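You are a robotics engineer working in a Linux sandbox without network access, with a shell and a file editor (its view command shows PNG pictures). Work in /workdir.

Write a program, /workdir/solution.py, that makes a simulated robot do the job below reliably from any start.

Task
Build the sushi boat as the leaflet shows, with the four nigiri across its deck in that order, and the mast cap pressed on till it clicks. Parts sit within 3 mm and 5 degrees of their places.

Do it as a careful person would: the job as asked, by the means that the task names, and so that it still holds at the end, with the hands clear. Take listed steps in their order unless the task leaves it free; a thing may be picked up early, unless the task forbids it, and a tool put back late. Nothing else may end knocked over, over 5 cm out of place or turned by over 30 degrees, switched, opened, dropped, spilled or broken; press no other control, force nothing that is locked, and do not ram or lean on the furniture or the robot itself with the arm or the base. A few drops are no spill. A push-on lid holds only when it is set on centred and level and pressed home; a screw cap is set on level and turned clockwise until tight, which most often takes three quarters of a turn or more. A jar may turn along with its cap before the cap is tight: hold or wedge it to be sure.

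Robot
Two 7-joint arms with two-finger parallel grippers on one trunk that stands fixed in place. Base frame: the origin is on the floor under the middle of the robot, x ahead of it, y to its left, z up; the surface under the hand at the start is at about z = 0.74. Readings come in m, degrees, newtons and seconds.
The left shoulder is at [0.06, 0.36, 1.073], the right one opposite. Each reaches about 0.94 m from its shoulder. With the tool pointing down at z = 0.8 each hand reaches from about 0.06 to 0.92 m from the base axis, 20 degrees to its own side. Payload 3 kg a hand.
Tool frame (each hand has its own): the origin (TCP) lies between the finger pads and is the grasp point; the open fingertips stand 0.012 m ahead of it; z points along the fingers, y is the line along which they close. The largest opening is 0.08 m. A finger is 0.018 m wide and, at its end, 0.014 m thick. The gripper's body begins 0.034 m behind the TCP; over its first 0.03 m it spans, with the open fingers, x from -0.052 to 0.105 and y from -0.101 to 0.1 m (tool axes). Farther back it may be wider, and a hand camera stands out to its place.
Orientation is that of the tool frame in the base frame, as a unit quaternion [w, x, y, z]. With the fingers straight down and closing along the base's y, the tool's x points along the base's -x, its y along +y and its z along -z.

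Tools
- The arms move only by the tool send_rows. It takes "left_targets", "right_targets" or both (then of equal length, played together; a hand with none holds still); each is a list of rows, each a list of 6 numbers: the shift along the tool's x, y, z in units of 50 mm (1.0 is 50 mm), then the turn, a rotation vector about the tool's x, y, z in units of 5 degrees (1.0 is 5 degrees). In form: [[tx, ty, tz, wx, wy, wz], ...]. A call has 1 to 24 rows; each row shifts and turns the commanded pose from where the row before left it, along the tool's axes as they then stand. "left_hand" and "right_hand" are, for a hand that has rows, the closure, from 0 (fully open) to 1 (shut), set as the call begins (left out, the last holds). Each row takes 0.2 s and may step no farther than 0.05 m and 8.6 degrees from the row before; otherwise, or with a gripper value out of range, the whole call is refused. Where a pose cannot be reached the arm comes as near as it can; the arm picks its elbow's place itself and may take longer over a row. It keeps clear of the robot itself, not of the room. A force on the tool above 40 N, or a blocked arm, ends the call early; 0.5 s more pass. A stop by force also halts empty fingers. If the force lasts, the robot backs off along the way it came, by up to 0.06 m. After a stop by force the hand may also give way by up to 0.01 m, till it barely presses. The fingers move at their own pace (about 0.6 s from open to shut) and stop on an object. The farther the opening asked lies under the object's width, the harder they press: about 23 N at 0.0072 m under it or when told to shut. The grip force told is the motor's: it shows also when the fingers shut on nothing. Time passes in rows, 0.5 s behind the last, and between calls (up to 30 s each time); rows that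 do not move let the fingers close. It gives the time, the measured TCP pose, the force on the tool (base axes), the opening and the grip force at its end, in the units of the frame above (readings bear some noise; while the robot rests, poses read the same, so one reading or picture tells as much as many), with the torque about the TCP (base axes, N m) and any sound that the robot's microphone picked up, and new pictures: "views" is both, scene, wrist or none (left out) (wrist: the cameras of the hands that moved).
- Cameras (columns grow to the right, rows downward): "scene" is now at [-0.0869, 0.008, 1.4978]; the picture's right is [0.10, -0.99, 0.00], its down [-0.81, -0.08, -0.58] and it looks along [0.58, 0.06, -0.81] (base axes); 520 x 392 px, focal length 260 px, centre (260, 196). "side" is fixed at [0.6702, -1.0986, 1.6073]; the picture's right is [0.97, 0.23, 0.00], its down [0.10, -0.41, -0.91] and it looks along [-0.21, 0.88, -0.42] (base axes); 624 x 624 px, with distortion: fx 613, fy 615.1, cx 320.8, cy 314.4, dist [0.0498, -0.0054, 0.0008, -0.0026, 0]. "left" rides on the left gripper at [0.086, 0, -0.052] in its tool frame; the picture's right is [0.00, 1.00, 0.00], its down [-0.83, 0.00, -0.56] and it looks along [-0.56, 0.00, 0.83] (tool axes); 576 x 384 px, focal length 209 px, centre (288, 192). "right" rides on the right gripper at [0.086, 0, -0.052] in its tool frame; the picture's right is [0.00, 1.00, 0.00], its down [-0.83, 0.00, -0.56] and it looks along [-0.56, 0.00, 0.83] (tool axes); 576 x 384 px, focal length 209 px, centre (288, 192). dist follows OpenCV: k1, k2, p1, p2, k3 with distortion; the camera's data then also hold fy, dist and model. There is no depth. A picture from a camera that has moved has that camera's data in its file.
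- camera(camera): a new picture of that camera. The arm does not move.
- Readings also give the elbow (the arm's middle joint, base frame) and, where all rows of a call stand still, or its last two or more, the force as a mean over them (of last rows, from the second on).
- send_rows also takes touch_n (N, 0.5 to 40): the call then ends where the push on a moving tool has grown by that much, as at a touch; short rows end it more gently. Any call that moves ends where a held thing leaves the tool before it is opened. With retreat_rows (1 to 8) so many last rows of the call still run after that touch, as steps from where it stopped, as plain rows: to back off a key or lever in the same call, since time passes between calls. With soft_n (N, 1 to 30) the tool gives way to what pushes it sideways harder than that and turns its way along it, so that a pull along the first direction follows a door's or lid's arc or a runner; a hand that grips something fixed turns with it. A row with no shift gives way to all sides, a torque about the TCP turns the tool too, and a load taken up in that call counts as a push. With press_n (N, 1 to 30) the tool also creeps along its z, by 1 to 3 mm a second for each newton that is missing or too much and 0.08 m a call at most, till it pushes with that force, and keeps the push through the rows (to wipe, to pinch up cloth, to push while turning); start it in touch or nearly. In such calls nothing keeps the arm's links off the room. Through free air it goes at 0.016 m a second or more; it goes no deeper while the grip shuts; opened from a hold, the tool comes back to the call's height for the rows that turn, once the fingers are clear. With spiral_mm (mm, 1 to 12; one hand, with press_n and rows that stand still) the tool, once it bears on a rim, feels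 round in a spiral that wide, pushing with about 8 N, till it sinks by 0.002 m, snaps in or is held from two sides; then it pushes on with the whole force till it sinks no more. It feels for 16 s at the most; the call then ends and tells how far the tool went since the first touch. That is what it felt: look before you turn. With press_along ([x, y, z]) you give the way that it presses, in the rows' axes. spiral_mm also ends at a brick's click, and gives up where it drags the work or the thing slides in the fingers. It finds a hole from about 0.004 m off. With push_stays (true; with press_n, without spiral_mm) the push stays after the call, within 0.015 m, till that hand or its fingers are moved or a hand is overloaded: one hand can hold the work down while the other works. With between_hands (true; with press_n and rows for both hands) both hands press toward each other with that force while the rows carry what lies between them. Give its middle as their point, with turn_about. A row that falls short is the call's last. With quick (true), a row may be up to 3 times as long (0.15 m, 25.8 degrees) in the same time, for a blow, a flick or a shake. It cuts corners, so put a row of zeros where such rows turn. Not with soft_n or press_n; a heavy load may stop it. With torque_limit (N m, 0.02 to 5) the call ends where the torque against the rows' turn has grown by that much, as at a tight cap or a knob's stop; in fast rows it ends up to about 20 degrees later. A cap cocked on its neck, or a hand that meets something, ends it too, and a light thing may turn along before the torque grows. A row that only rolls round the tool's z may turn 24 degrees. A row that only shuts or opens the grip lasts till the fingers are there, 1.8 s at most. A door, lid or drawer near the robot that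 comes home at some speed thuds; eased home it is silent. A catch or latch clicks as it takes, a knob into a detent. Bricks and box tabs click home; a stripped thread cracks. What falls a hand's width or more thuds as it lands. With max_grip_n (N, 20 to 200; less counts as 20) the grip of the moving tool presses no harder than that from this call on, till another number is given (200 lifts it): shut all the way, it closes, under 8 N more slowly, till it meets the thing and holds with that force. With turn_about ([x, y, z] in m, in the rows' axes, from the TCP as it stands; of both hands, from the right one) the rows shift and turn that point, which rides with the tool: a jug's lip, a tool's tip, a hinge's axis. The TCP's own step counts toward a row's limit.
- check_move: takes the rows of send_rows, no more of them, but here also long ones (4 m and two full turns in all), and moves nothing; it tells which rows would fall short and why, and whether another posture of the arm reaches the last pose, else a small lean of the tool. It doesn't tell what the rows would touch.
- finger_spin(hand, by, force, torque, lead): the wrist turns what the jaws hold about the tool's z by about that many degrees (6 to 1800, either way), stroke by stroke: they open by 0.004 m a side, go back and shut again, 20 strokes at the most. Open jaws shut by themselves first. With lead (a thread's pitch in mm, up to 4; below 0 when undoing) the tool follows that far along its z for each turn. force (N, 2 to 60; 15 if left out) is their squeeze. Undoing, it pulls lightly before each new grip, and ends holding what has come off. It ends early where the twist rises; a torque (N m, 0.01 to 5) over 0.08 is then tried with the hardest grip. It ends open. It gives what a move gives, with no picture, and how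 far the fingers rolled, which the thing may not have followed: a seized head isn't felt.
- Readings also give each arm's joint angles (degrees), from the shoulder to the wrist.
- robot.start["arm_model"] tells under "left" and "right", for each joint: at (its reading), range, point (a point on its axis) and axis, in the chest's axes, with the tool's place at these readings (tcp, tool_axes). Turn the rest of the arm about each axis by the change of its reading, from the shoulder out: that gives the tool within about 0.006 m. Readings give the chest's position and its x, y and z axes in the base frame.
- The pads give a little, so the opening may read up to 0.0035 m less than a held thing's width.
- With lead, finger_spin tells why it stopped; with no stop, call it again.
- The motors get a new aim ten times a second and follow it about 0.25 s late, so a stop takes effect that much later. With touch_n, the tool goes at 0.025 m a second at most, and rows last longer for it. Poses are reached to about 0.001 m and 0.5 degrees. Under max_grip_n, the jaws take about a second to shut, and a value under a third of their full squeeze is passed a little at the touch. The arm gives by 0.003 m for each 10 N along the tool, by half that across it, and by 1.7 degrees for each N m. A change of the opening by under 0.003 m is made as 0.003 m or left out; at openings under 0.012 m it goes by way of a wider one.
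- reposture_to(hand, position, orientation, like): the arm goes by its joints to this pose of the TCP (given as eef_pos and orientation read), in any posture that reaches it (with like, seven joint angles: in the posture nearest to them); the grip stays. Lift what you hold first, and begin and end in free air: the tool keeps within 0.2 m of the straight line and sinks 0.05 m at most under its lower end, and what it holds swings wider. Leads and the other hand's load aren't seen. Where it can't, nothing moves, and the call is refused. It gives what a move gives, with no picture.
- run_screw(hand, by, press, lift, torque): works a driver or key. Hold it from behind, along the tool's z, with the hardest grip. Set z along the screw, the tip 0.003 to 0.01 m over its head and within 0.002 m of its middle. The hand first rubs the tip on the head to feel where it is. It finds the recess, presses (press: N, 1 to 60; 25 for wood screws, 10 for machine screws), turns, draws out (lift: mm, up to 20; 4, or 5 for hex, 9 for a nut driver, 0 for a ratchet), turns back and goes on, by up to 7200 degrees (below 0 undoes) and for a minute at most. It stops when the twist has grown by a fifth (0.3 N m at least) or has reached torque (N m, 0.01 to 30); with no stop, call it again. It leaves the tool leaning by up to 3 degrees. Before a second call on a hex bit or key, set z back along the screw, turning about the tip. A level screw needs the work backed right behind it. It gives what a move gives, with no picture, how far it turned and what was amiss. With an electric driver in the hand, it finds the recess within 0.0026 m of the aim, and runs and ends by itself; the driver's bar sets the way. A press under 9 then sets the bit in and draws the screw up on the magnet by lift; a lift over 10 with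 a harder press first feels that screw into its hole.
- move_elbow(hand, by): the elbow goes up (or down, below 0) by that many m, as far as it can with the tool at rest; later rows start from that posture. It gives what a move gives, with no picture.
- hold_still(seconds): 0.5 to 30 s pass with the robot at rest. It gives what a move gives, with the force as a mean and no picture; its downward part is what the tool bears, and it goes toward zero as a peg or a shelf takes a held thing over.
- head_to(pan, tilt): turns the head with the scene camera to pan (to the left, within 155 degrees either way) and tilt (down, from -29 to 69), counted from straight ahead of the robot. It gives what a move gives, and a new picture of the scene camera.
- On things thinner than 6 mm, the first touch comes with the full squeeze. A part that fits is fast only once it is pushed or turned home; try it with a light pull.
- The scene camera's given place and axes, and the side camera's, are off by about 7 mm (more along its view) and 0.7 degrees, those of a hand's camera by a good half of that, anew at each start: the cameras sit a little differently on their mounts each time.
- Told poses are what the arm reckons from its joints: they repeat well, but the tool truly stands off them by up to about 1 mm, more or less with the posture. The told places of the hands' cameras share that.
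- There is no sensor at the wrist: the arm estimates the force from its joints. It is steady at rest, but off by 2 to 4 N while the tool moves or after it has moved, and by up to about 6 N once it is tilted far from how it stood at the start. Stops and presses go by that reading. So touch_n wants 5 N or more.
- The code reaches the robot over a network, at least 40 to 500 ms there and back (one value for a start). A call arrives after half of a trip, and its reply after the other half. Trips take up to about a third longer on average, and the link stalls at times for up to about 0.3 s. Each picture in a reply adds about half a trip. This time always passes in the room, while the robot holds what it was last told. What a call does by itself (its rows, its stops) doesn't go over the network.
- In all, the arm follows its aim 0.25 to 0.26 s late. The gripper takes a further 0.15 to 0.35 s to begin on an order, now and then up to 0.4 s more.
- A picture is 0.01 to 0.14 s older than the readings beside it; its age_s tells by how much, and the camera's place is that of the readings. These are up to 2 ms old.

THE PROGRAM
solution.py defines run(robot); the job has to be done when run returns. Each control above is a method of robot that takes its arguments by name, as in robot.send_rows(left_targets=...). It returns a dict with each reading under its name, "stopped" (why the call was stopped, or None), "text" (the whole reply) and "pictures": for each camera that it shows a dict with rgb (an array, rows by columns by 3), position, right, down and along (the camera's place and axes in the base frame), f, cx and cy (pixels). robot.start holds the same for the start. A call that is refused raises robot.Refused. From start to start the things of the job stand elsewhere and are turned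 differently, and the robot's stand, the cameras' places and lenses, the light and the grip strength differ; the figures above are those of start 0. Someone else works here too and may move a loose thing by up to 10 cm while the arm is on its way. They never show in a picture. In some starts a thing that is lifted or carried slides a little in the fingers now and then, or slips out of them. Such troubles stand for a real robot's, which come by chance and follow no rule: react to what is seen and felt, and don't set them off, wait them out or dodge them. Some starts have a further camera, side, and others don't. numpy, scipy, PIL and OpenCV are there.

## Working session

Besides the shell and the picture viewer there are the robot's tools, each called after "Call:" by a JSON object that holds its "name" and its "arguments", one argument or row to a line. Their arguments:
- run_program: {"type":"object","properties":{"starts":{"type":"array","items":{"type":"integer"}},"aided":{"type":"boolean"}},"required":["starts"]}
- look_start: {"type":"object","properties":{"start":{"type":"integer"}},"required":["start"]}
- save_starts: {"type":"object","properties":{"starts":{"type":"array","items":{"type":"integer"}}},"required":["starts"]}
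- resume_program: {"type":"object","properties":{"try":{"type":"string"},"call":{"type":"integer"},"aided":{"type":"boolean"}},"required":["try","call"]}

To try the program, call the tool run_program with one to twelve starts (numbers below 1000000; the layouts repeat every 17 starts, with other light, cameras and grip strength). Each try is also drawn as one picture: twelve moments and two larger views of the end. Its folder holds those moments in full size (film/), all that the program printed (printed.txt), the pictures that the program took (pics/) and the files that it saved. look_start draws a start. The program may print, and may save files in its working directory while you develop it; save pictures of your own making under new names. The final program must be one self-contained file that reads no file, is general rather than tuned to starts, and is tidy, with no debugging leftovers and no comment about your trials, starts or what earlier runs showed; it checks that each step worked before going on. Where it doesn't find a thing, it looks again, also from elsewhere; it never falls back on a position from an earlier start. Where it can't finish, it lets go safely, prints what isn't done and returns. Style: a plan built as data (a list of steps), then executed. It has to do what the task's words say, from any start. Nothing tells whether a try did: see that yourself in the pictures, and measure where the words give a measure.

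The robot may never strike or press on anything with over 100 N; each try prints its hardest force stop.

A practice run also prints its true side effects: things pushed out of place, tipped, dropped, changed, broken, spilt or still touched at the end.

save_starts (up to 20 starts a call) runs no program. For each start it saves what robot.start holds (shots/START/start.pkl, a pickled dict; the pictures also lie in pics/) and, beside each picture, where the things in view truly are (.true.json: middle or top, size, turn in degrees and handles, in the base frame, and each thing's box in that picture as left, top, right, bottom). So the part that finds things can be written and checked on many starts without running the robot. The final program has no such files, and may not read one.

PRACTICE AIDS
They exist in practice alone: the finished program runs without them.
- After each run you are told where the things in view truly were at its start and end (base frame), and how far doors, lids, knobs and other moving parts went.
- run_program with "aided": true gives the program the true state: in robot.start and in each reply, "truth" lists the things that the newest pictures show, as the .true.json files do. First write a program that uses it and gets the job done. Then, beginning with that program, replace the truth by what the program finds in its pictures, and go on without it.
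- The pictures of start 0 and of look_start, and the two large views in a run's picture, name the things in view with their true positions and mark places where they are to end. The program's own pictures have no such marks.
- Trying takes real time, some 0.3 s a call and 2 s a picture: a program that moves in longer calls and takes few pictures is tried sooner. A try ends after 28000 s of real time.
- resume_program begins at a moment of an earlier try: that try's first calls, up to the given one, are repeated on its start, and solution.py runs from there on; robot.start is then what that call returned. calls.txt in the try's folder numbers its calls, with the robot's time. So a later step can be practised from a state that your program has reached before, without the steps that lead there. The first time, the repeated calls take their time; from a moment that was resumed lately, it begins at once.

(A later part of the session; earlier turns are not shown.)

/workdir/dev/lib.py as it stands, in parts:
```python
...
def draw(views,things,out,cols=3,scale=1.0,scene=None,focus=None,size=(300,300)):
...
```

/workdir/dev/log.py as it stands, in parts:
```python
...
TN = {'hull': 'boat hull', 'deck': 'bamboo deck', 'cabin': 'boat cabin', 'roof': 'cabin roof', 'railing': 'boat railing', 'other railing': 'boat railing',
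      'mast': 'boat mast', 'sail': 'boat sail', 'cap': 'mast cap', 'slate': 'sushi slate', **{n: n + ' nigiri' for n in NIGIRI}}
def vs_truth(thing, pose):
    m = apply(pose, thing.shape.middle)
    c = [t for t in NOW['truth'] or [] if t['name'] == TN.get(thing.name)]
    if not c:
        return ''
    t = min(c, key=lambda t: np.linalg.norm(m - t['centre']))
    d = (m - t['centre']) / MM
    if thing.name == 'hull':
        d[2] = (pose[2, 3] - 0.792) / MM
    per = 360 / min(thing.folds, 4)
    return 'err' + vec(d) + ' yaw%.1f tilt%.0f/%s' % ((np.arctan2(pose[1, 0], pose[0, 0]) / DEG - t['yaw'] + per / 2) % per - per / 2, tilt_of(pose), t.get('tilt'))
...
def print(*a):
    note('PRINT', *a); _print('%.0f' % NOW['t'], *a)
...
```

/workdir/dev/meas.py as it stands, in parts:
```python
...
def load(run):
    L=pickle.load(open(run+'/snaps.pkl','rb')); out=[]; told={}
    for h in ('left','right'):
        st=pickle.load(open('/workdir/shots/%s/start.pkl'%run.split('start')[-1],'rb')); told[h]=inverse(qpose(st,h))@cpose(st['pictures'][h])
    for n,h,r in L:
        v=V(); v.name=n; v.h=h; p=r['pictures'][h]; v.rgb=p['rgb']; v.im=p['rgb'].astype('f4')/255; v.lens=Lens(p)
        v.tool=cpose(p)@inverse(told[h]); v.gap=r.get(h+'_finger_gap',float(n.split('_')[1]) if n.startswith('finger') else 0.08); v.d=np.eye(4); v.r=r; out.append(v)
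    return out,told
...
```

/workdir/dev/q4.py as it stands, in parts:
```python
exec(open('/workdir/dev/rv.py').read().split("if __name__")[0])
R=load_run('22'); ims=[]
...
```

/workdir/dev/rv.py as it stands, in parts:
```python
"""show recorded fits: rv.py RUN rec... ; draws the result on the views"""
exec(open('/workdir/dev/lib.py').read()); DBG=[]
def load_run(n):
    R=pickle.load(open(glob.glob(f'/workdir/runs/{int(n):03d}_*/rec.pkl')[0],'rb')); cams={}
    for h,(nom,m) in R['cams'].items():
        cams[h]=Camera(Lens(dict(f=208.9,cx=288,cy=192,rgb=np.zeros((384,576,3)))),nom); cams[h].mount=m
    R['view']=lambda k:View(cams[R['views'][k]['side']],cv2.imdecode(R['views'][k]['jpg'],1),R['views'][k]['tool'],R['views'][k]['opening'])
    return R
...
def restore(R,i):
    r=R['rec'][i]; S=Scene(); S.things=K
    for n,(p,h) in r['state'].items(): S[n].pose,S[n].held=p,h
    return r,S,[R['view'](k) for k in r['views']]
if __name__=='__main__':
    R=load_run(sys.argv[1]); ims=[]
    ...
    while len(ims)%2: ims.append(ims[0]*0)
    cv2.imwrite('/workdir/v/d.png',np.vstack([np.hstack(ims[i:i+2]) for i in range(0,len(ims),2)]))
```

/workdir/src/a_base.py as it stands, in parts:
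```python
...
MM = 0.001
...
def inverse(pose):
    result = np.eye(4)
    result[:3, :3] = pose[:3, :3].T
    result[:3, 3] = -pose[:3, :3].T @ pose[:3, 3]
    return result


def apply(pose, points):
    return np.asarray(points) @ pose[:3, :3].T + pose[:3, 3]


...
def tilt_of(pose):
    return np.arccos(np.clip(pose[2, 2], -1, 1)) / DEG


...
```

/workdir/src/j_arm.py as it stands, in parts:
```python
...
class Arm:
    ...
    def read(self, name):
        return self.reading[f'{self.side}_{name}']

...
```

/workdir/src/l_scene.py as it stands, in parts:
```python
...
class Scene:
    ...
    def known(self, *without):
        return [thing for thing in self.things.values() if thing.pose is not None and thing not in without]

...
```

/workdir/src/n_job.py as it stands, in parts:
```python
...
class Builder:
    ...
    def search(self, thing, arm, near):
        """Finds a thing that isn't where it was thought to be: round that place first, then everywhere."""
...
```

Call:
{"name": "run_program", "arguments": {
  "starts": [4,8,10,6],
  "aided": true
}}

```text
start 4: the program ran to its end; ended at 832 s after 423 calls; force stops 0; side effects: none; picture: runs/025_start4/film.png
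truly, at the start (base frame, m): boat hull middle [0.636, 0.089, 0.782], turned -93.0 degrees; bamboo deck middle [0.434, 0.07, 0.754], turned -83.0 degrees; boat cabin middle [0.557, 0.577, 0.763], turned -139.0 degrees; cabin roof middle [0.601, 0.37, 0.756], turned -103.0 degrees; boat railing middle [0.5, -0.167, 0.752], turned 100.0 degrees; boat railing middle [0.44, -0.234, 0.752], turned 96.0 degrees; boat mast middle [0.575, -0.285, 0.834], turned -90.0 degrees; boat sail middle [0.66, -0.247, 0.809], turned -90.0 degrees; tuna nigiri middle [0.677, 0.496, 0.753], turned -172.0 degrees; omelette nigiri middle [0.706, 0.379, 0.753], turned 63.0 degrees; prawn nigiri middle [0.465, 0.206, 0.753], turned -100.0 degrees; mackerel nigiri middle [0.458, 0.335, 0.765], turned -6.0 degrees; mast cap middle [0.459, -0.407, 0.749], turned -180.0 degrees; sushi slate middle [0.462, 0.351, 0.746], turned -85.0 degrees
truly, at the end (base frame, m): boat hull middle [0.636, 0.089, 0.782], turned -93.0 degrees; bamboo deck middle [0.638, 0.135, 0.794], turned -93.0 degrees; boat cabin middle [0.646, 0.283, 0.815], turned 177.0 degrees; cabin roof middle [0.646, 0.283, 0.846], turned -3.0 degrees; boat railing middle [0.577, 0.138, 0.804], turned 87.0 degrees; boat railing middle [0.699, 0.132, 0.804], turned 87.0 degrees; boat mast middle [0.575, -0.285, 0.834], turned -90.0 degrees; boat sail middle [0.66, -0.247, 0.809], turned -90.0 degrees; tuna nigiri middle [0.641, 0.205, 0.805], turned 88.0 degrees; omelette nigiri middle [0.638, 0.158, 0.805], turned 88.0 degrees; prawn nigiri middle [0.51, 0.081, 0.753], turned -92.0 degrees; mackerel nigiri middle [0.458, 0.335, 0.765], turned -6.0 degrees; mast cap middle [0.459, -0.407, 0.749], turned -180.0 degrees; sushi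 slate middle [0.462, 0.351, 0.746], turned -85.0 degrees
785 moved: prawn 243 at 784.8
799 Setback: found no free way
809 Setback: found no free way
817 Setback: found no free way
824 Setback: found no free way
829 Setback: found no free way
832 Setback: found no free way
832 Stopped: found no free way. Not done: build in prawn, build in mackerel, build in mast, build in sail, build in cap, press home cap
832 Setback: found no free way
832 Setback: found no free way
832 Setback: found no free way
832 Setback: found no free way
cpu 151 s, 103 pictures

start 8: the program ran to its end; ended at 1343 s after 740 calls; force stops 0; side effects: none; picture: runs/025_start8/film.png
truly, at the start (base frame, m): boat hull middle [0.625, 0.108, 0.782], turned 87.0 degrees; bamboo deck middle [0.453, 0.06, 0.754], turned -93.0 degrees; boat cabin middle [0.714, 0.416, 0.763], turned 43.0 degrees; cabin roof middle [0.583, 0.539, 0.756], turned -123.0 degrees; boat railing middle [0.376, 0.067, 0.752], turned 91.0 degrees; boat railing middle [0.535, -0.331, 0.752], turned -177.0 degrees; boat mast middle [0.575, -0.235, 0.834], turned -90.0 degrees; boat sail middle [0.66, -0.197, 0.809], turned -90.0 degrees; tuna nigiri middle [0.55, 0.453, 0.753], turned 22.0 degrees; omelette nigiri middle [0.48, 0.55, 0.765], turned 66.0 degrees; prawn nigiri middle [0.359, 0.364, 0.754], turned 132.0 degrees; mackerel nigiri middle [0.392, 0.486, 0.76], turned -124.0 degrees; mast cap middle [0.447, -0.143, 0.749], turned 44.0 degrees; sushi slate middle [0.446, 0.441, 0.746], turned -100.0 degrees
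truly, at the end (base frame, m): boat hull middle [0.625, 0.107, 0.782], turned 86.0 degrees; bamboo deck middle [0.622, 0.06, 0.794], turned -94.0 degrees; boat cabin middle [0.613, -0.087, 0.815], turned -4.0 degrees; cabin roof middle [0.613, -0.087, 0.846], turned 86.0 degrees; boat railing middle [0.561, 0.065, 0.804], turned 86.0 degrees; boat railing middle [0.683, 0.056, 0.804], turned 86.0 degrees; boat mast middle [0.632, 0.22, 0.87], turned 176.0 degrees; boat sail middle [0.632, 0.221, 0.903], turned -94.0 degrees; tuna nigiri middle [0.618, -0.009, 0.805], turned 86.0 degrees; omelette nigiri middle [0.622, 0.038, 0.805], turned 86.0 degrees; prawn nigiri middle [0.624, 0.084, 0.805], turned -94.0 degrees; mackerel nigiri middle [0.625, 0.13, 0.805], turned 86.0 degrees; mast cap middle [0.632, 0.22, 0.965], turned -149.0 degrees; sushi slate middle [0.446, 0.441, 0.746], turned -100.0 degrees
162 Setback: the deck did not go home
194 Setback: the deck did not go home
226 Setback: the deck did not go home
248 moved: deck 14 at 248.3
554 Setback: a finger met something at the roof
564 moved: roof 57 at 563.7
1059 Setback: the mast did not go home
1271 Setback: the cap did not go home
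cpu 207 s, 201 pictures

start 10: the program ran to its end; ended at 839 s after 470 calls; force stops 0; side effects: none; picture: runs/025_start10/film.png
truly, at the start (base frame, m): boat hull middle [0.555, 0.074, 0.782], turned -90.0 degrees; bamboo deck middle [0.397, 0.109, 0.754], turned 92.0 degrees; boat cabin middle [0.56, 0.353, 0.763], turned 10.0 degrees; cabin roof middle [0.533, 0.514, 0.756], turned 99.0 degrees; boat railing middle [0.361, -0.234, 0.752], turned -58.0 degrees; boat railing middle [0.677, -0.033, 0.752], turned -97.0 degrees; boat mast middle [0.525, -0.285, 0.834], turned -90.0 degrees; boat sail middle [0.61, -0.247, 0.809], turned -90.0 degrees; tuna nigiri middle [0.463, 0.365, 0.761], turned 62.0 degrees; omelette nigiri middle [0.633, 0.467, 0.753], turned -32.0 degrees; prawn nigiri middle [0.379, 0.356, 0.765], turned 121.0 degrees; mackerel nigiri middle [0.348, 0.466, 0.753], turned 13.0 degrees; mast cap middle [0.35, -0.039, 0.749], turned 179.0 degrees; sushi slate middle [0.402, 0.355, 0.746], turned -97.0 degrees
truly, at the end (base frame, m): boat hull middle [0.555, 0.074, 0.782], turned -90.0 degrees; bamboo deck middle [0.556, 0.12, 0.794], turned -90.0 degrees; boat cabin middle [0.556, 0.268, 0.815], turned -90.0 degrees; cabin roof middle [0.555, 0.269, 0.846], turned -180.0 degrees; boat railing middle [0.494, 0.12, 0.804], turned -90.0 degrees; boat railing middle [0.617, 0.12, 0.804], turned 90.0 degrees; boat mast middle [0.525, -0.285, 0.834], turned -90.0 degrees; boat sail middle [0.61, -0.247, 0.809], turned -90.0 degrees; tuna nigiri middle [0.555, 0.19, 0.805], turned -90.0 degrees; omelette nigiri middle [0.555, 0.143, 0.805], turned -90.0 degrees; prawn nigiri middle [0.554, 0.097, 0.805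], turned 90.0 degrees; mackerel nigiri middle [0.348, 0.471, 0.753], turned 20.0 degrees; mast cap middle [0.35, -0.039, 0.749], turned 179.0 degrees; sushi slate middle [0.404, 0.351, 0.746], turned -97.0 degrees
834 Setback: stopped in row 3 (left hand): the held thing left the tool; the commanded pose is now the measured one
line 1842, in g
    r = f(*a, **k)
  File "solution.py", line 1484, in search
    if not self.spot(thing, views, lifts):
           ~~~~~~~~~^^^^^^^^^^^^^^^^^^^^^
  File "solution.py", line 1842, in g
    r = f(*a, **k)
  File "solution.py", line 1474, in spot
    pose = find(thing, views, others, lifts if thing.rests or len(lifts) == 1 else [0])
  File "solution.py", line 965, in find
    poses = search.candidates(lifts, effort) + ([] if thing.pose is None else [thing.pose])
            ~~~~~~~~~~~~~~~~~^^^^^^^^^^^^^^^
  File "solution.py", line 925, in candidates
    poses = np.vstack([self.guesses(layer, lifts, count) for layer, count in enumerate(counts)])
                       ~~~~~~~~~~~~^^^^^^^^^^^^^^^^^^^^^
  File "solution.py", line 865, in guesses
    rays, chances = np.vstack(rays), np.concatenate(chances)
                    ~~~~~~~~~^^^^^^
    return _nx.concatenate(arrs, 0, dtype=dtype, casting=casting)
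           ~~~~~~~~~~~~~~~^^^^^^^^^^^^^^^^^^^^^^^^^^^^^^^^^^^^^^^
ValueError: need at least one array to concatenate

cpu 154 s, 122 pictures

start 6: the program ran to its end; ended at 620 s after 337 calls; force stops 0; side effects: none; picture: runs/025_start6/film.png
truly, at the start (base frame, m): boat hull middle [0.607, -0.034, 0.782], turned -93.0 degrees; bamboo deck middle [0.446, -0.011, 0.754], turned -86.0 degrees; boat cabin middle [0.687, 0.36, 0.763], turned 136.0 degrees; cabin roof middle [0.604, 0.269, 0.756], turned -74.0 degrees; boat railing middle [0.407, -0.296, 0.752], turned -105.0 degrees; boat railing middle [0.477, -0.305, 0.752], turned -78.0 degrees; boat mast middle [0.575, -0.385, 0.834], turned -90.0 degrees; boat sail middle [0.66, -0.347, 0.809], turned -90.0 degrees; tuna nigiri middle [0.395, 0.165, 0.76], turned 102.0 degrees; omelette nigiri middle [0.434, 0.371, 0.763], turned 161.0 degrees; prawn nigiri middle [0.381, 0.273, 0.753], turned 6.0 degrees; mackerel nigiri middle [0.614, 0.44, 0.753], turned 94.0 degrees; mast cap middle [0.729, -0.105, 0.749], turned -156.0 degrees; sushi slate middle [0.445, 0.248, 0.746], turned -82.0 degrees; sushi boat leaflet middle [0.879, 0.058, 0.873], turned -90.0 degrees
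truly, at the end (base frame, m): boat hull middle [0.607, -0.034, 0.782], turned -93.0 degrees; bamboo deck middle [0.61, 0.011, 0.794], turned -93.0 degrees; boat cabin middle [0.616, 0.16, 0.815], turned -3.0 degrees; cabin roof middle [0.616, 0.16, 0.846], turned 177.0 degrees; boat railing middle [0.548, 0.015, 0.804], turned -93.0 degrees; boat railing middle [0.671, 0.009, 0.804], turned 87.0 degrees; boat mast middle [0.575, -0.385, 0.834], turned -90.0 degrees; boat sail middle [0.66, -0.347, 0.809], turned -90.0 degrees; tuna nigiri middle [0.613, 0.081, 0.805], turned 87.0 degrees; omelette nigiri middle [0.436, 0.374, 0.765], turned 158.0 degrees; prawn nigiri middle [0.381, 0.273, 0.753], turned 6.0 degrees; mackerel nigiri middle [0.614, 0.44, 0.753], turned 94.0 degrees; mast cap middle [0.729, -0.105, 0.749], turned -156.0 degrees; sushi slate middle [0.445, 0.248, 0.746], turned -82.0 degrees
591 Setback: missed the omelette
600 moved: omelette 754 at 600.0
600 Setback: found no way to grip the omelette
605 Setback: found no way to grip the omelette
608 Setback: found no way to grip the omelette
611 Setback: found no way to grip the omelette
614 Setback: found no way to grip the omelette
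616 Setback: found no way to grip the omelette
616 Stopped: found no way to grip the omelette. Not done: build in omelette, build in prawn, build in mackerel, build in mast, build in sail, build in cap, press home cap
cpu 142 s, 84 pictures
```

```bash
cd /workdir; L=runs/025_start8/log.txt; sed -n '/APPROACH deck/,/APPROACH railing/p' $L | grep -v ' hull ' | cut -c1-170 | head -70
```

```text
  71.8 APPROACH deck right cost0.0 w8 open26 lean0 [100.3 0.0 26.0] call 39
 114.9  #14 spot deck 2 views ratio1.01 sup0.81 moved1 err[0.3 -1.1 -1.0] yaw-0.1 tilt0/0
 114.9 GRASP deck
 132.7  #15 deck held 0.43>0.85 SLID [2.4 0.2 0.5 -1.2 4.8 0.1] err[-0.5 0.1 7.4] yaw0.2 tilt0/1 now err[3.0 -0.6 4.9] yaw0.1 tilt5/1
 132.7   gap7.7 force38.1 in hand [2.7 0.3 0.6 -1.2 4.8 -0.0] bias [-1.1 -0.1 2.3 -0.2 -2.7 0.3]
 132.7 INSERT deck call 54
 141.1  #16 deck held 0.81>0.77  [-0.0 0.1 0.1 -0.2 -0.1 -0.0] err[3.1 -0.8 4.9] yaw0.4 tilt0/5
 145.4  #18 deck held 0.82>0.80  [0.1 0.1 -0.1 -0.2 0.1 -0.1] err[3.2 -0.5 4.5] yaw-0.4 tilt0/5
 151.2  #20 deck held 0.61>0.69  [0.0 0.2 -0.1 -0.1 0.3 -0.2] err[3.1 -1.3 4.6] yaw0.4 tilt0/5
 156.8   stop: stopped in row 7 (right hand): the force on the tool changed heard None F [0.6 0.5 -0.3]
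 157.7  #22 deck held 0.53>0.89 SLID [0.9 0.8 0.5 0.2 -3.5 0.0] err[4.0 -1.4 4.6] yaw0.4 tilt0/8 now err[4.0 -2.1 4.2] yaw0.5 tilt3/8
 159.6   stop: stopped in row 5 (right hand): the force on the tool changed heard None F [1.4 -0.4 -0.2]
 160.5  #23 deck held 0.60>0.83  [1.1 0.1 -2.1 0.2 0.4 0.1] err[4.1 -1.8 4.2] yaw0.5 tilt2/7
 162.3 PRINT Setback: the deck did not go home
 162.3 RECOVER
 164.6 INSERT deck call 75
 170.0  #24 deck held 0.32>0.73  [-1.3 -0.1 1.9 -0.1 -2.9 0.0] err[3.9 -1.7 4.6] yaw-0.3 tilt2/4
 175.8  #26 deck held 0.29>0.69  [-1.2 -0.0 2.0 -0.2 -3.0 -0.0] err[3.5 -2.3 3.8] yaw0.2 tilt0/5
 181.6  #28 deck held 0.38>0.63  [-0.8 -0.1 1.2 0.0 -2.1 0.2] err[3.8 -2.0 4.2] yaw0.5 tilt0/6
 188.8   stop: stopped in row 7 (right hand): the force on the tool changed heard None F [-0.2 0.6 -1.0]
 189.7  #30 deck held 0.61>0.78  [0.4 0.0 -0.1 0.8 2.6 0.3] err[4.5 -1.8 4.1] yaw0.3 tilt0/7
 191.4   stop: stopped in row 4 (right hand): the force on the tool changed heard None F [0.2 -0.4 -0.4]
 192.3  #31 deck held 0.68>0.82  [-0.1 -0.0 0.7 0.9 1.7 0.3] err[4.6 -1.9 3.7] yaw0.3 tilt0/8
 194.2 PRINT Setback: the deck did not go home
 194.2 RECOVER
 196.5 INSERT deck call 96
 201.9  #32 deck held 0.32>0.74 SLID [-0.9 -0.6 -1.1 0.1 -2.0 0.2] err[3.9 -1.3 3.6] yaw0.3 tilt0/7 now err[3.0 -0.7 4.7] yaw0.1 tilt2/7
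 207.6  #34 deck held 0.79>0.79  [0.4 -0.0 -0.7 -0.1 0.5 -0.2] err[2.8 -1.5 5.5] yaw0.4 tilt0/6
 213.3  #36 deck held 0.67>0.70  [0.4 0.2 -0.9 -0.1 0.7 -0.1] err[2.9 -1.6 5.2] yaw0.4 tilt0/5
 220.1   stop: stopped in row 6 (right hand): the force on the tool changed heard None F [1.6 1.6 -0.4]
 221.0  #38 deck held 0.38>0.84 SLID [2.3 0.2 -2.1 -0.5 -2.2 -0.3] err[3.5 -0.7 5.1] yaw0.2 tilt0/8 now err[4.6 -1.1 6.2] yaw0.6 tilt2/8
 223.0   stop: stopped in row 5 (right hand): the force on the tool changed heard None F [1.2 1.5 -0.4]
 223.9  #39 deck held 0.66>0.82  [0.6 -0.0 -1.4 0.0 -0.2 -0.0] err[4.6 -1.2 5.9] yaw0.6 tilt2/8
 225.6 PRINT Setback: the deck did not go home
 225.6 RECOVER
 227.9 INSERT deck call 117
 227.9 PARK deck
 233.4  #40 deck held 0.31>0.77 SLID [1.3 0.1 0.6 1.0 -11.3 1.1] err[4.1 -1.4 14.6] yaw-0.1 tilt0/5 now err[4.8 -1.3 15.1] yaw-0.9 tilt11/5
 236.8   stop: stopped in row 4 (right hand): the force on the tool changed heard None F [1.5 2.1 -0.6]
 236.8 RELEASE deck F [1.5 2.1 -0.6]
 240.8 APPROACH deck right cost0.0 w8 open26 lean0 [100.3 0.0 26.0] call 125
 248.3  #41 spot deck 2 views ratio1.01 sup0.75 moved14 err[-0.2 -1.5 -1.1] yaw-0.6 tilt0/0
 248.3 PRINT moved: deck 14 at 248.3
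 248.3 GRASP deck
 264.4  #42 deck held 0.79>0.89  [-0.8 0.1 1.3 -0.2 -1.3 0.0] err[-1.0 -0.2 -1.1] yaw-0.4 tilt0/0
 264.4   gap7.7 force38.1 in hand [0.1 0.1 -0.1 0.0 -0.0 -0.1] bias [0.7 0.2 -0.8 -0.3 -0.1 -0.1]
 264.4 INSERT deck call 138
 272.6  #43 deck held 0.76>0.84  [-1.4 -0.3 2.2 -0.1 -1.6 0.3] err[-0.2 -0.8 -0.9] yaw0.2 tilt0/0
 275.3  #45 deck held 0.78>0.90  [-1.3 -0.3 2.1 -0.1 -1.5 0.3] err[-1.2 -0.7 -1.0] yaw0.2 tilt0/0
 281.0  #47 deck held 0.78>0.80  [-0.6 -0.2 0.4 -0.2 -0.1 0.4] err[-0.4 -0.7 -0.3] yaw0.2 tilt1/1
 289.9  #49 deck held 0.63>0.90  [0.7 -0.0 -1.0 0.1 -0.3 0.1] err[-0.5 0.0 -1.2] yaw0.2 tilt0/0
 289.9 RELEASE deck F [0.1 1.4 2.0]
 299.8  #51 deck  0.65>0.73  [-0.1 -0.3 -1.1 0.1 2.3 0.1] err[-0.5 -0.9 -1.4] yaw0.2 tilt2/0
 299.8 IN PLACE deck
 299.8 APPROACH railing right cost0.0 w12 open30 lean0 [0.0 0.0 22.0] call 161
```

```bash
cd /workdir && cat > dev/sl.py <<'E'
"""held fits whose prior is off, or that were taken as slid"""
import sys,re,glob
for a in sys.argv[1:]:
  for f in sorted(glob.glob(f'/workdir/runs/{a}*/log.txt')):
    print(f.split('/')[-2])
    for l in open(f):
        m=re.search(r'held .*?err\[(.*?)\] yaw(\S+) tilt(\d+)/(\d+)',l)
        if m and (max(abs(float(x)) for x in m[1].split())>1.9 or 'SLID' in l or abs(int(m[3])-int(m[4]))>3): print('  ',l.strip()[:170])
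E
python3 dev/sl.py 025
```

```text
025_start10
   256.2  #29 railing held 0.54>0.97 SLID [0.4 0.4 -0.0 -0.0 0.8 0.4] err[-0.7 -0.6 -0.4] yaw0.7 tilt0/0 now err[-0.2 -1.0 -0.4] yaw0.2 tilt1/0
   277.9  #34 railing held 0.35>0.99 SLID [-0.7 -0.8 0.5 -0.5 1.9 0.2] err[-0.9 -0.6 -0.9] yaw-0.1 tilt0/1 now err[-0.2 -0.2 -1.4] yaw-0.2 tilt2/1
   332.1  #40 other railing held 0.76>0.97 SLID [0.0 0.1 2.7 -0.3 -0.3 0.0] err[-0.3 -1.4 0.5] yaw0.3 tilt0/0 now err[-0.5 -1.5 -2.2] yaw0.2 tilt1/0
   341.1  #41 other railing held 0.65>0.92 SLID [-0.1 -0.3 1.9 0.0 -0.2 -0.1] err[-1.3 -1.0 0.6] yaw-0.1 tilt0/0 now err[-0.9 -0.9 -1.4] yaw0.0 tilt0/0
   352.3  #45 other railing held 0.91>0.91  [-0.1 -0.2 0.7 0.0 0.9 0.1] err[-0.7 -0.9 -2.4] yaw0.3 tilt0/0
   360.8  #47 other railing held 0.88>0.96  [-0.0 -0.3 2.7 0.1 1.8 0.2] err[-0.5 -0.9 -2.4] yaw0.1 tilt0/0
   565.6  #74 tuna held 0.26>0.93 SLID [-0.1 0.2 5.5 -1.2 -11.4 1.1] err[-0.1 1.0 5.3] yaw0.0 tilt0/12 now err[0.4 0.3 -0.3] yaw-1.5 tilt12/12
025_start4
   139.9  #15 deck held 0.49>0.89 SLID [1.2 0.4 -3.1 -0.6 2.9 -0.5] err[0.9 -0.1 1.2] yaw0.1 tilt1/1 now err[1.7 -0.5 3.2] yaw0.6 tilt3/1
   142.7  #16 deck held 0.89>0.89  [-0.0 -0.0 0.0 0.0 -0.0 0.1] err[1.9 -0.5 2.5] yaw0.2 tilt1/3
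   203.1  #23 deck held 0.61>0.91 SLID [3.0 0.2 3.0 -0.4 -4.6 -0.1] err[0.5 0.3 0.1] yaw-0.0 tilt0/0 now err[2.3 -0.1 -3.7] yaw0.1 tilt5/0
   212.7  #25 deck held 0.41>0.85  [-1.7 0.1 0.1 0.4 -0.2 0.4] err[2.1 -0.9 -2.9] yaw0.1 tilt0/4
   264.2  #30 railing held 0.58>0.82 SLID [-0.1 0.0 1.0 0.5 -0.3 0.2] err[-0.3 -0.2 0.4] yaw-0.2 tilt0/0 now err[-0.3 0.2 -0.5] yaw-0.4 tilt1/0
   754.4  #96 prawn held 0.52>0.73 SLID [-2.7 0.0 1.9 0.3 0.5 -0.0] err[-0.1 1.1 1.0] yaw0.0 tilt0/2 now err[-0.1 1.1 -2.3] yaw0.3 tilt1/2
025_start6
025_start8
   132.7  #15 deck held 0.43>0.85 SLID [2.4 0.2 0.5 -1.2 4.8 0.1] err[-0.5 0.1 7.4] yaw0.2 tilt0/1 now err[3.0 -0.6 4.9] yaw0.1 tilt5/1
   141.1  #16 deck held 0.81>0.77  [-0.0 0.1 0.1 -0.2 -0.1 -0.0] err[3.1 -0.8 4.9] yaw0.4 tilt0/5
   145.4  #18 deck held 0.82>0.80  [0.1 0.1 -0.1 -0.2 0.1 -0.1] err[3.2 -0.5 4.5] yaw-0.4 tilt0/5
   151.2  #20 deck held 0.61>0.69  [0.0 0.2 -0.1 -0.1 0.3 -0.2] err[3.1 -1.3 4.6] yaw0.4 tilt0/5
   157.7  #22 deck held 0.53>0.89 SLID [0.9 0.8 0.5 0.2 -3.5 0.0] err[4.0 -1.4 4.6] yaw0.4 tilt0/8 now err[4.0 -2.1 4.2] yaw0.5 tilt3/8
   160.5  #23 deck held 0.60>0.83  [1.1 0.1 -2.1 0.2 0.4 0.1] err[4.1 -1.8 4.2] yaw0.5 tilt2/7
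   170.0  #24 deck held 0.32>0.73  [-1.3 -0.1 1.9 -0.1 -2.9 0.0] err[3.9 -1.7 4.6] yaw-0.3 tilt2/4
   175.8  #26 deck held 0.29>0.69  [-1.2 -0.0 2.0 -0.2 -3.0 -0.0] err[3.5 -2.3 3.8] yaw0.2 tilt0/5
   181.6  #28 deck held 0.38>0.63  [-0.8 -0.1 1.2 0.0 -2.1 0.2] err[3.8 -2.0 4.2] yaw0.5 tilt0/6
   189.7  #30 deck held 0.61>0.78  [0.4 0.0 -0.1 0.8 2.6 0.3] err[4.5 -1.8 4.1] yaw0.3 tilt0/7
   192.3  #31 deck held 0.68>0.82  [-0.1 -0.0 0.7 0.9 1.7 0.3] err[4.6 -1.9 3.7] yaw0.3 tilt0/8
   201.9  #32 deck held 0.32>0.74 SLID [-0.9 -0.6 -1.1 0.1 -2.0 0.2] err[3.9 -1.3 3.6] yaw0.3 tilt0/7 now err[3.0 -0.7 4.7] yaw0.1 tilt2/7
   207.6  #34 deck held 0.79>0.79  [0.4 -0.0 -0.7 -0.1 0.5 -0.2] err[2.8 -1.5 5.5] yaw0.4 tilt0/6
   213.3  #36 deck held 0.67>0.70  [0.4 0.2 -0.9 -0.1 0.7 -0.1] err[2.9 -1.6 5.2] yaw0.4 tilt0/5
   221.0  #38 deck held 0.38>0.84 SLID [2.3 0.2 -2.1 -0.5 -2.2 -0.3] err[3.5 -0.7 5.1] yaw0.2 tilt0/8 now err[4.6 -1.1 6.2] yaw0.6 tilt2/8
   223.9  #39 deck held 0.66>0.82  [0.6 -0.0 -1.4 0.0 -0.2 -0.0] err[4.6 -1.2 5.9] yaw0.6 tilt2/8
   233.4  #40 deck held 0.31>0.77 SLID [1.3 0.1 0.6 1.0 -11.3 1.1] err[4.1 -1.4 14.6] yaw-0.1 tilt0/5 now err[4.8 -1.3 15.1] yaw-0.9 tilt11/5
   360.0  #60 railing held 0.81>0.95  [0.1 0.0 2.0 0.0 1.1 0.2] err[-0.5 -0.3 -2.0] yaw0.3 tilt0/0
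   403.1  #64 other railing held 0.75>0.97 SLID [0.2 -0.0 3.3 -0.3 -0.2 0.5] err[-1.6 -1.1 -0.7] yaw-0.5 tilt0/0 now err[-1.4 -1.1 -4.0] yaw-1.0 tilt0/0
   415.7  #65 other railing held 0.91>0.93  [0.2 0.1 -0.4 0.0 0.0 -0.0] err[-1.0 0.5 -3.0] yaw-0.7 tilt0/0
   421.4  #67 other railing held 0.94>0.98  [0.2 0.0 -0.4 -0.0 0.6 -0.1] err[-1.1 -0.2 -3.0] yaw-0.2 tilt0/0
   427.2  #69 other railing held 0.95>0.99  [0.2 0.0 -0.3 0.0 0.5 -0.1] err[-0.5 0.3 -3.1] yaw-0.6 tilt0/0
   435.8  #71 other railing held 0.95>0.98  [-0.2 0.0 -0.2 -0.0 0.8 -0.1] err[-0.7 0.2 -2.7] yaw0.1 tilt0/0
   602.6  #89 roof held 0.12>0.82 SLID [-0.1 -0.1 2.5 -0.6 -0.5 -0.4] err[0.2 -1.1 2.3] yaw0.2 tilt0/0 now err[0.2 -1.1 -0.1] yaw0.6 tilt1/0
   836.5  #128 prawn held 0.58>0.84 SLID [0.2 -0.3 -0.3 -0.4 -1.9 0.5] err[-0.6 -1.5 0.3] yaw0.5 tilt0/1 now err[-0.8 -1.8 0.5] yaw-0.1 tilt2/1
   903.4  #139 mackerel held 0.13>0.71 SLID [0.1 0.0 -1.2 -0.8 0.4 0.4] err[0.9 -0.5 0.1] yaw0.4 tilt0/0 now err[1.1 -0.6 1.3] yaw-0.2 tilt1/0
   1248.2  #191 cap held 0.33>0.40  [0.2 -0.1 -0.2 0.0 -0.4 0.1] err[0.2 -0.4 -0.3] yaw-0.4 tilt0/4
   1267.0  #200 cap held 0.40>0.43  [-0.5 0.1 0.2 -0.0 -0.4 -0.1] err[0.8 -0.8 -0.7] yaw-0.3 tilt0/4
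   1285.0  #205 cap held 0.31>0.45  [-0.2 -0.1 -0.1 0.0 1.1 -0.0] err[0.2 -0.7 -0.5] yaw0.3 tilt0/4
   1299.1  #211 cap held 0.36>0.44  [-0.4 0.1 0.2 -0.0 -0.1 -0.1] err[0.3 -0.5 -0.3] yaw0.1 tilt0/4
```

```bash
cd /workdir && cat > dev/ts.py <<'E'
"""true movement of held things in the tool frame"""
exec(open('/workdir/dev/lib.py').read())
src=open('/workdir/dev/log.py').read(); exec(src[src.index('TN = '):src.index('def vs_truth')])
for a in sys.argv[1:]:
  for f in sorted(glob.glob(f'/workdir/runs/{a}*/rec.pkl')):
    R=pickle.load(open(f,'rb')); last={}; n=0
    def local(k,name,near):
        v=R['views'][k]; c=[t for t in v['truth'] if t['name']==TN[name]]
        if not c: return None
        t=min(c,key=lambda t:np.linalg.norm(t['centre']-v['tool'][:3,3]))
        return apply(inverse(v['tool']),t['centre'])/MM,t['tilt'],t['yaw']-np.degrees(np.arctan2(v['tool'][1,1],v['tool'][0,1])),round(180-tilt_of(v['tool'])),v['t']
    for i,r in enumerate(R['rec']):
        if r['kind']!='load': continue
        if r['ref'] not in last: n+=1; last[r['ref']]=local(r['ref'],r['name'],None)
        p,q=last[r['ref']],local(r['views'][0],r['name'],None)
        if p and q:
            dy=(q[2]-p[2]+180)%360-180
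            if np.linalg.norm(q[0]-p[0])>2 or abs((q[1]-p[1]))-abs(q[3]-p[3])>2:
                print(f.split('/')[-2],i,r['name'],'dt%.0f'%(q[4]-p[4]),(q[0]-p[0]).round(1),'tilt',p[1],q[1],'yaw%.0f'%dy,'lean',p[3],q[3])
            last[r['ref']]=q
    print(f.split('/')[-2],n,'grasps')
E
export OMP_NUM_THREADS=1 OPENBLAS_NUM_THREADS=1; python3 dev/ts.py 025; for s in 4 10 6; do echo; echo == $s; tac runs/025_start$s/log.txt | grep -v RECOVER | uniq -f1 | awk '{print} /GRASP/{n++; if(n==1) m=NR} m&&NR>m+2{exit}' | tac | cut -c1-170 | head -28; done
```

```text
025_start10 41 other railing dt9 [ 0.  -0.   2.8] tilt 0 0 yaw0 lean 0 0
025_start10 74 tuna dt12 [-1.4 -0.   4. ] tilt 21 12 yaw-4 lean 38 20
025_start10 11 grasps
025_start4 96 prawn dt11 [-0.4  0.4 -0.2] tilt 90 2 yaw-99 lean 33 55
025_start4 9 grasps
025_start6 71 tuna dt9 [-0.4 -0.   0.3] tilt 22 1 yaw0 lean 22 10
025_start6 6 grasps
025_start8 15 deck dt3 [0.2 0.4 8.7] tilt 0 1 yaw0 lean 0 0
025_start8 22 deck dt6 [-0.9 -0.1  0. ] tilt 5 8 yaw-0 lean 5 5
025_start8 40 deck dt10 [-0.  -0.2  8.6] tilt 8 5 yaw1 lean 2 3
025_start8 89 roof dt13 [-1.  -1.2  2.5] tilt 0 0 yaw-0 lean 0 0
025_start8 133 mackerel dt10 [ 1.2 -1.6  0.6] tilt 20 2 yaw-3 lean 17 10
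025_start8 14 grasps

== 4
 700.1 IN PLACE omelette
 700.1 APPROACH prawn left cost4.7 w60 open66 lean35 [6.6 0.0 20.9] call 346
 722.2  #94 spot prawn 2 views ratio0.79 sup0.70 moved1 err[0.3 -0.9 -0.4] yaw2.4 tilt88/90
 722.2 GRASP prawn
 739.4   squeezed 57.7/3.2
 743.7  #95 prawn held 0.96>0.96  [0.2 -0.0 -0.1 0.1 -1.1 0.0] err[-0.4 -0.8 -0.7] yaw87.0 tilt88/90
 743.7   gap57.7 force2.8 in hand [0.1 0.0 0.0 -0.0 -0.0 0.0] bias [1.1 0.0 -1.1 -0.0 -2.1 0.0]
 743.7 PARK prawn
 754.4  #96 prawn held 0.52>0.73 SLID [-2.7 0.0 1.9 0.3 0.5 -0.0] err[-0.1 1.1 1.0] yaw0.0 tilt0/2 now err[-0.1 1.1 -2.3] yaw0.3 tilt1/2
 762.1 RELEASE prawn F [-0.3 1.6 -1.7]
 766.4 APPROACH prawn right cost0.0 w60 open78 lean0 [-0.0 0.0 17.3] call 380
 784.8  #97 spot prawn 2 views ratio0.95 sup0.43 moved243 err[-277.4 139.8 58.0] yaw17.0 tilt25/0
 784.8 PRINT moved: prawn 243 at 784.8
 784.8 APPROACH prawn right cost1.7 w60 open78 lean17 [-0.2 0.0 17.3] call 389
 797.9 REFUSED reposture_to it found no way there; nothing moved
 799.4 PRINT Setback: found no free way
 801.9 APPROACH prawn right cost1.7 w60 open78 lean17 [-0.2 0.0 17.3] call 398
 807.8 REFUSED reposture_to it found no way there; nothing moved
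 809.4 PRINT Setback: found no free way
 809.4 APPROACH prawn right cost1.7 w60 open78 lean17 [-0.2 0.0 17.3] call 405
 815.2 REFUSED reposture_to it found no way there; nothing moved
 816.7 PRINT Setback: found no free way
 816.7 APPROACH prawn right cost1.7 w60 open78 lean17 [-0.2 0.0 17.3] call 412
 822.5 REFUSED reposture_to it found no way there; nothing moved
 824.0 PRINT Setback: found no free way
 824.0 APPROACH prawn right cost1.7 w60 open78 lean17 [-0.2 0.0 17.3] call 419
 826.9 REFUSED reposture_to it found no way there; nothing moved
 828.7 PRINT Setback: found no free way

== 10
 778.6 IN PLACE prawn
 778.6 APPROACH mackerel left cost3.0 w60 open78 lean10 [1.6 0.0 25.2] call 434
 796.1  #116 spot mackerel 2 views ratio0.36 sup0.81 moved1 err[0.1 -0.7 0.3] yaw-0.5 tilt3/0
 796.1 GRASP mackerel
 828.2   squeezed 58.4/2.5
 829.1 TRUTH sushi slate moved [2.0 -4.0 0.0]
 831.6  #117 mackerel held 0.64>0.70  [-1.0 0.1 0.6 -0.8 -0.8 0.0] err[0.9 0.8 0.2] yaw0.5 tilt3/0
 831.6   gap58.4 force1.7 in hand [0.1 -0.1 -0.3 -0.0 -0.0 0.0] bias [-1.3 0.1 0.8 -1.0 -1.1 0.3]
 831.6 INSERT mackerel call 465
 834.5   stop: stopped in row 3 (left hand): the held thing left the tool;  heard None F [1.8 -0.3 1.2]
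 834.5 PRINT Setback: stopped in row 3 (left hand): the held thing left the tool; the commanded pose is now the measured one
 837.1 SEARCH mackerel

== 6
 507.5 IN PLACE tuna
 507.5 APPROACH omelette left cost2.0 w60 open78 lean25 [1.6 0.0 25.2] call 280
 529.2  #80 spot omelette 2 views ratio0.59 sup0.82 moved2 err[0.7 -0.3 -0.9] yaw-0.4 tilt31/28
 529.2 GRASP omelette
 586.9   squeezed 66.0/0.0
 590.7 PRINT Setback: missed the omelette
 592.9 APPROACH omelette left cost5.1 w60 open66 lean27 [1.6 0.0 25.2] call 325
 597.7 TRUTH omelette nigiri moved [2.0 3.0 2.0]
 600.0  #81 spot omelette 2 views ratio0.68 sup0.48 moved754 err[88.7 -752.3 -11.3] yaw68.6 tilt90/53
 600.0 PRINT moved: omelette 754 at 600.0
 616.4 PRINT Setback: found no way to grip the omelette
 616.4 PRINT Stopped: found no way to grip the omelette. Not done: build in omelette, build in prawn, build in mackerel, build in mast, build in sail, build in cap, press
```

```bash
cd /workdir && python3 - <<'E'
import re
s=open('dev/rv.py').read()
s=s.replace("""glob.glob(f'/workdir/runs/{int(n):03d}_*/rec.pkl')[0]""","""glob.glob('/workdir/runs/%03d_start%s/rec.pkl'%(int(str(n).split('_')[0]),(str(n).split('_')+['*'])[1]))[0]""")
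open('dev/rv.py','w').write(s)
E
cat > dev/rm.py <<'E'
"""several runs' records side by side: rm.py RUN:rec[+][p] RUN:vK ..."""
exec(open('/workdir/dev/rv.py').read().split("if __name__")[0])
ims=[]; RR={}
for a in sys.argv[1:]:
    n,a=a.split(':'); R=RR.get(n) or RR.setdefault(n,load_run(n))
    if a[0]=='v':
        im=np.ascontiguousarray((255*(R['view'](int(a[1:])).rgb[::-1,::-1,::-1]/255.)**.8).astype('u1')); cv2.putText(im,n+' '+a,(30,20),0,.6,(0,255,255),2); ims.append(im); continue
    r,S,V=restore(R,int(a.rstrip('+p'))); t=S[r['name']]
    if r['result'][0] is not None and 'p' not in a: t.pose=r['result'][0]
    for v,k in list(zip(V,r['views']))[0 if '+' in a else -1:]:
        im=draw([v],[t] if t.pose is not None else [],None,1,1,S.known()); cv2.putText(im,'%s %s %s v%d'%(n,a,t.name,k),(30,20),0,.6,(0,255,255),2); ims.append(im)
while len(ims)%3: ims.append(ims[0]*0)
cv2.imwrite('/workdir/v/d.png',np.vstack([np.hstack(ims[i:i+3]) for i in range(0,len(ims),3)]))
E
export OMP_NUM_THREADS=1 OPENBLAS_NUM_THREADS=1; python3 dev/rm.py 25_6:80+ 25_6:81p 25_10:116+ 25_10:117 25_4:97+p 25_4:96
```

```text
(no output)
```

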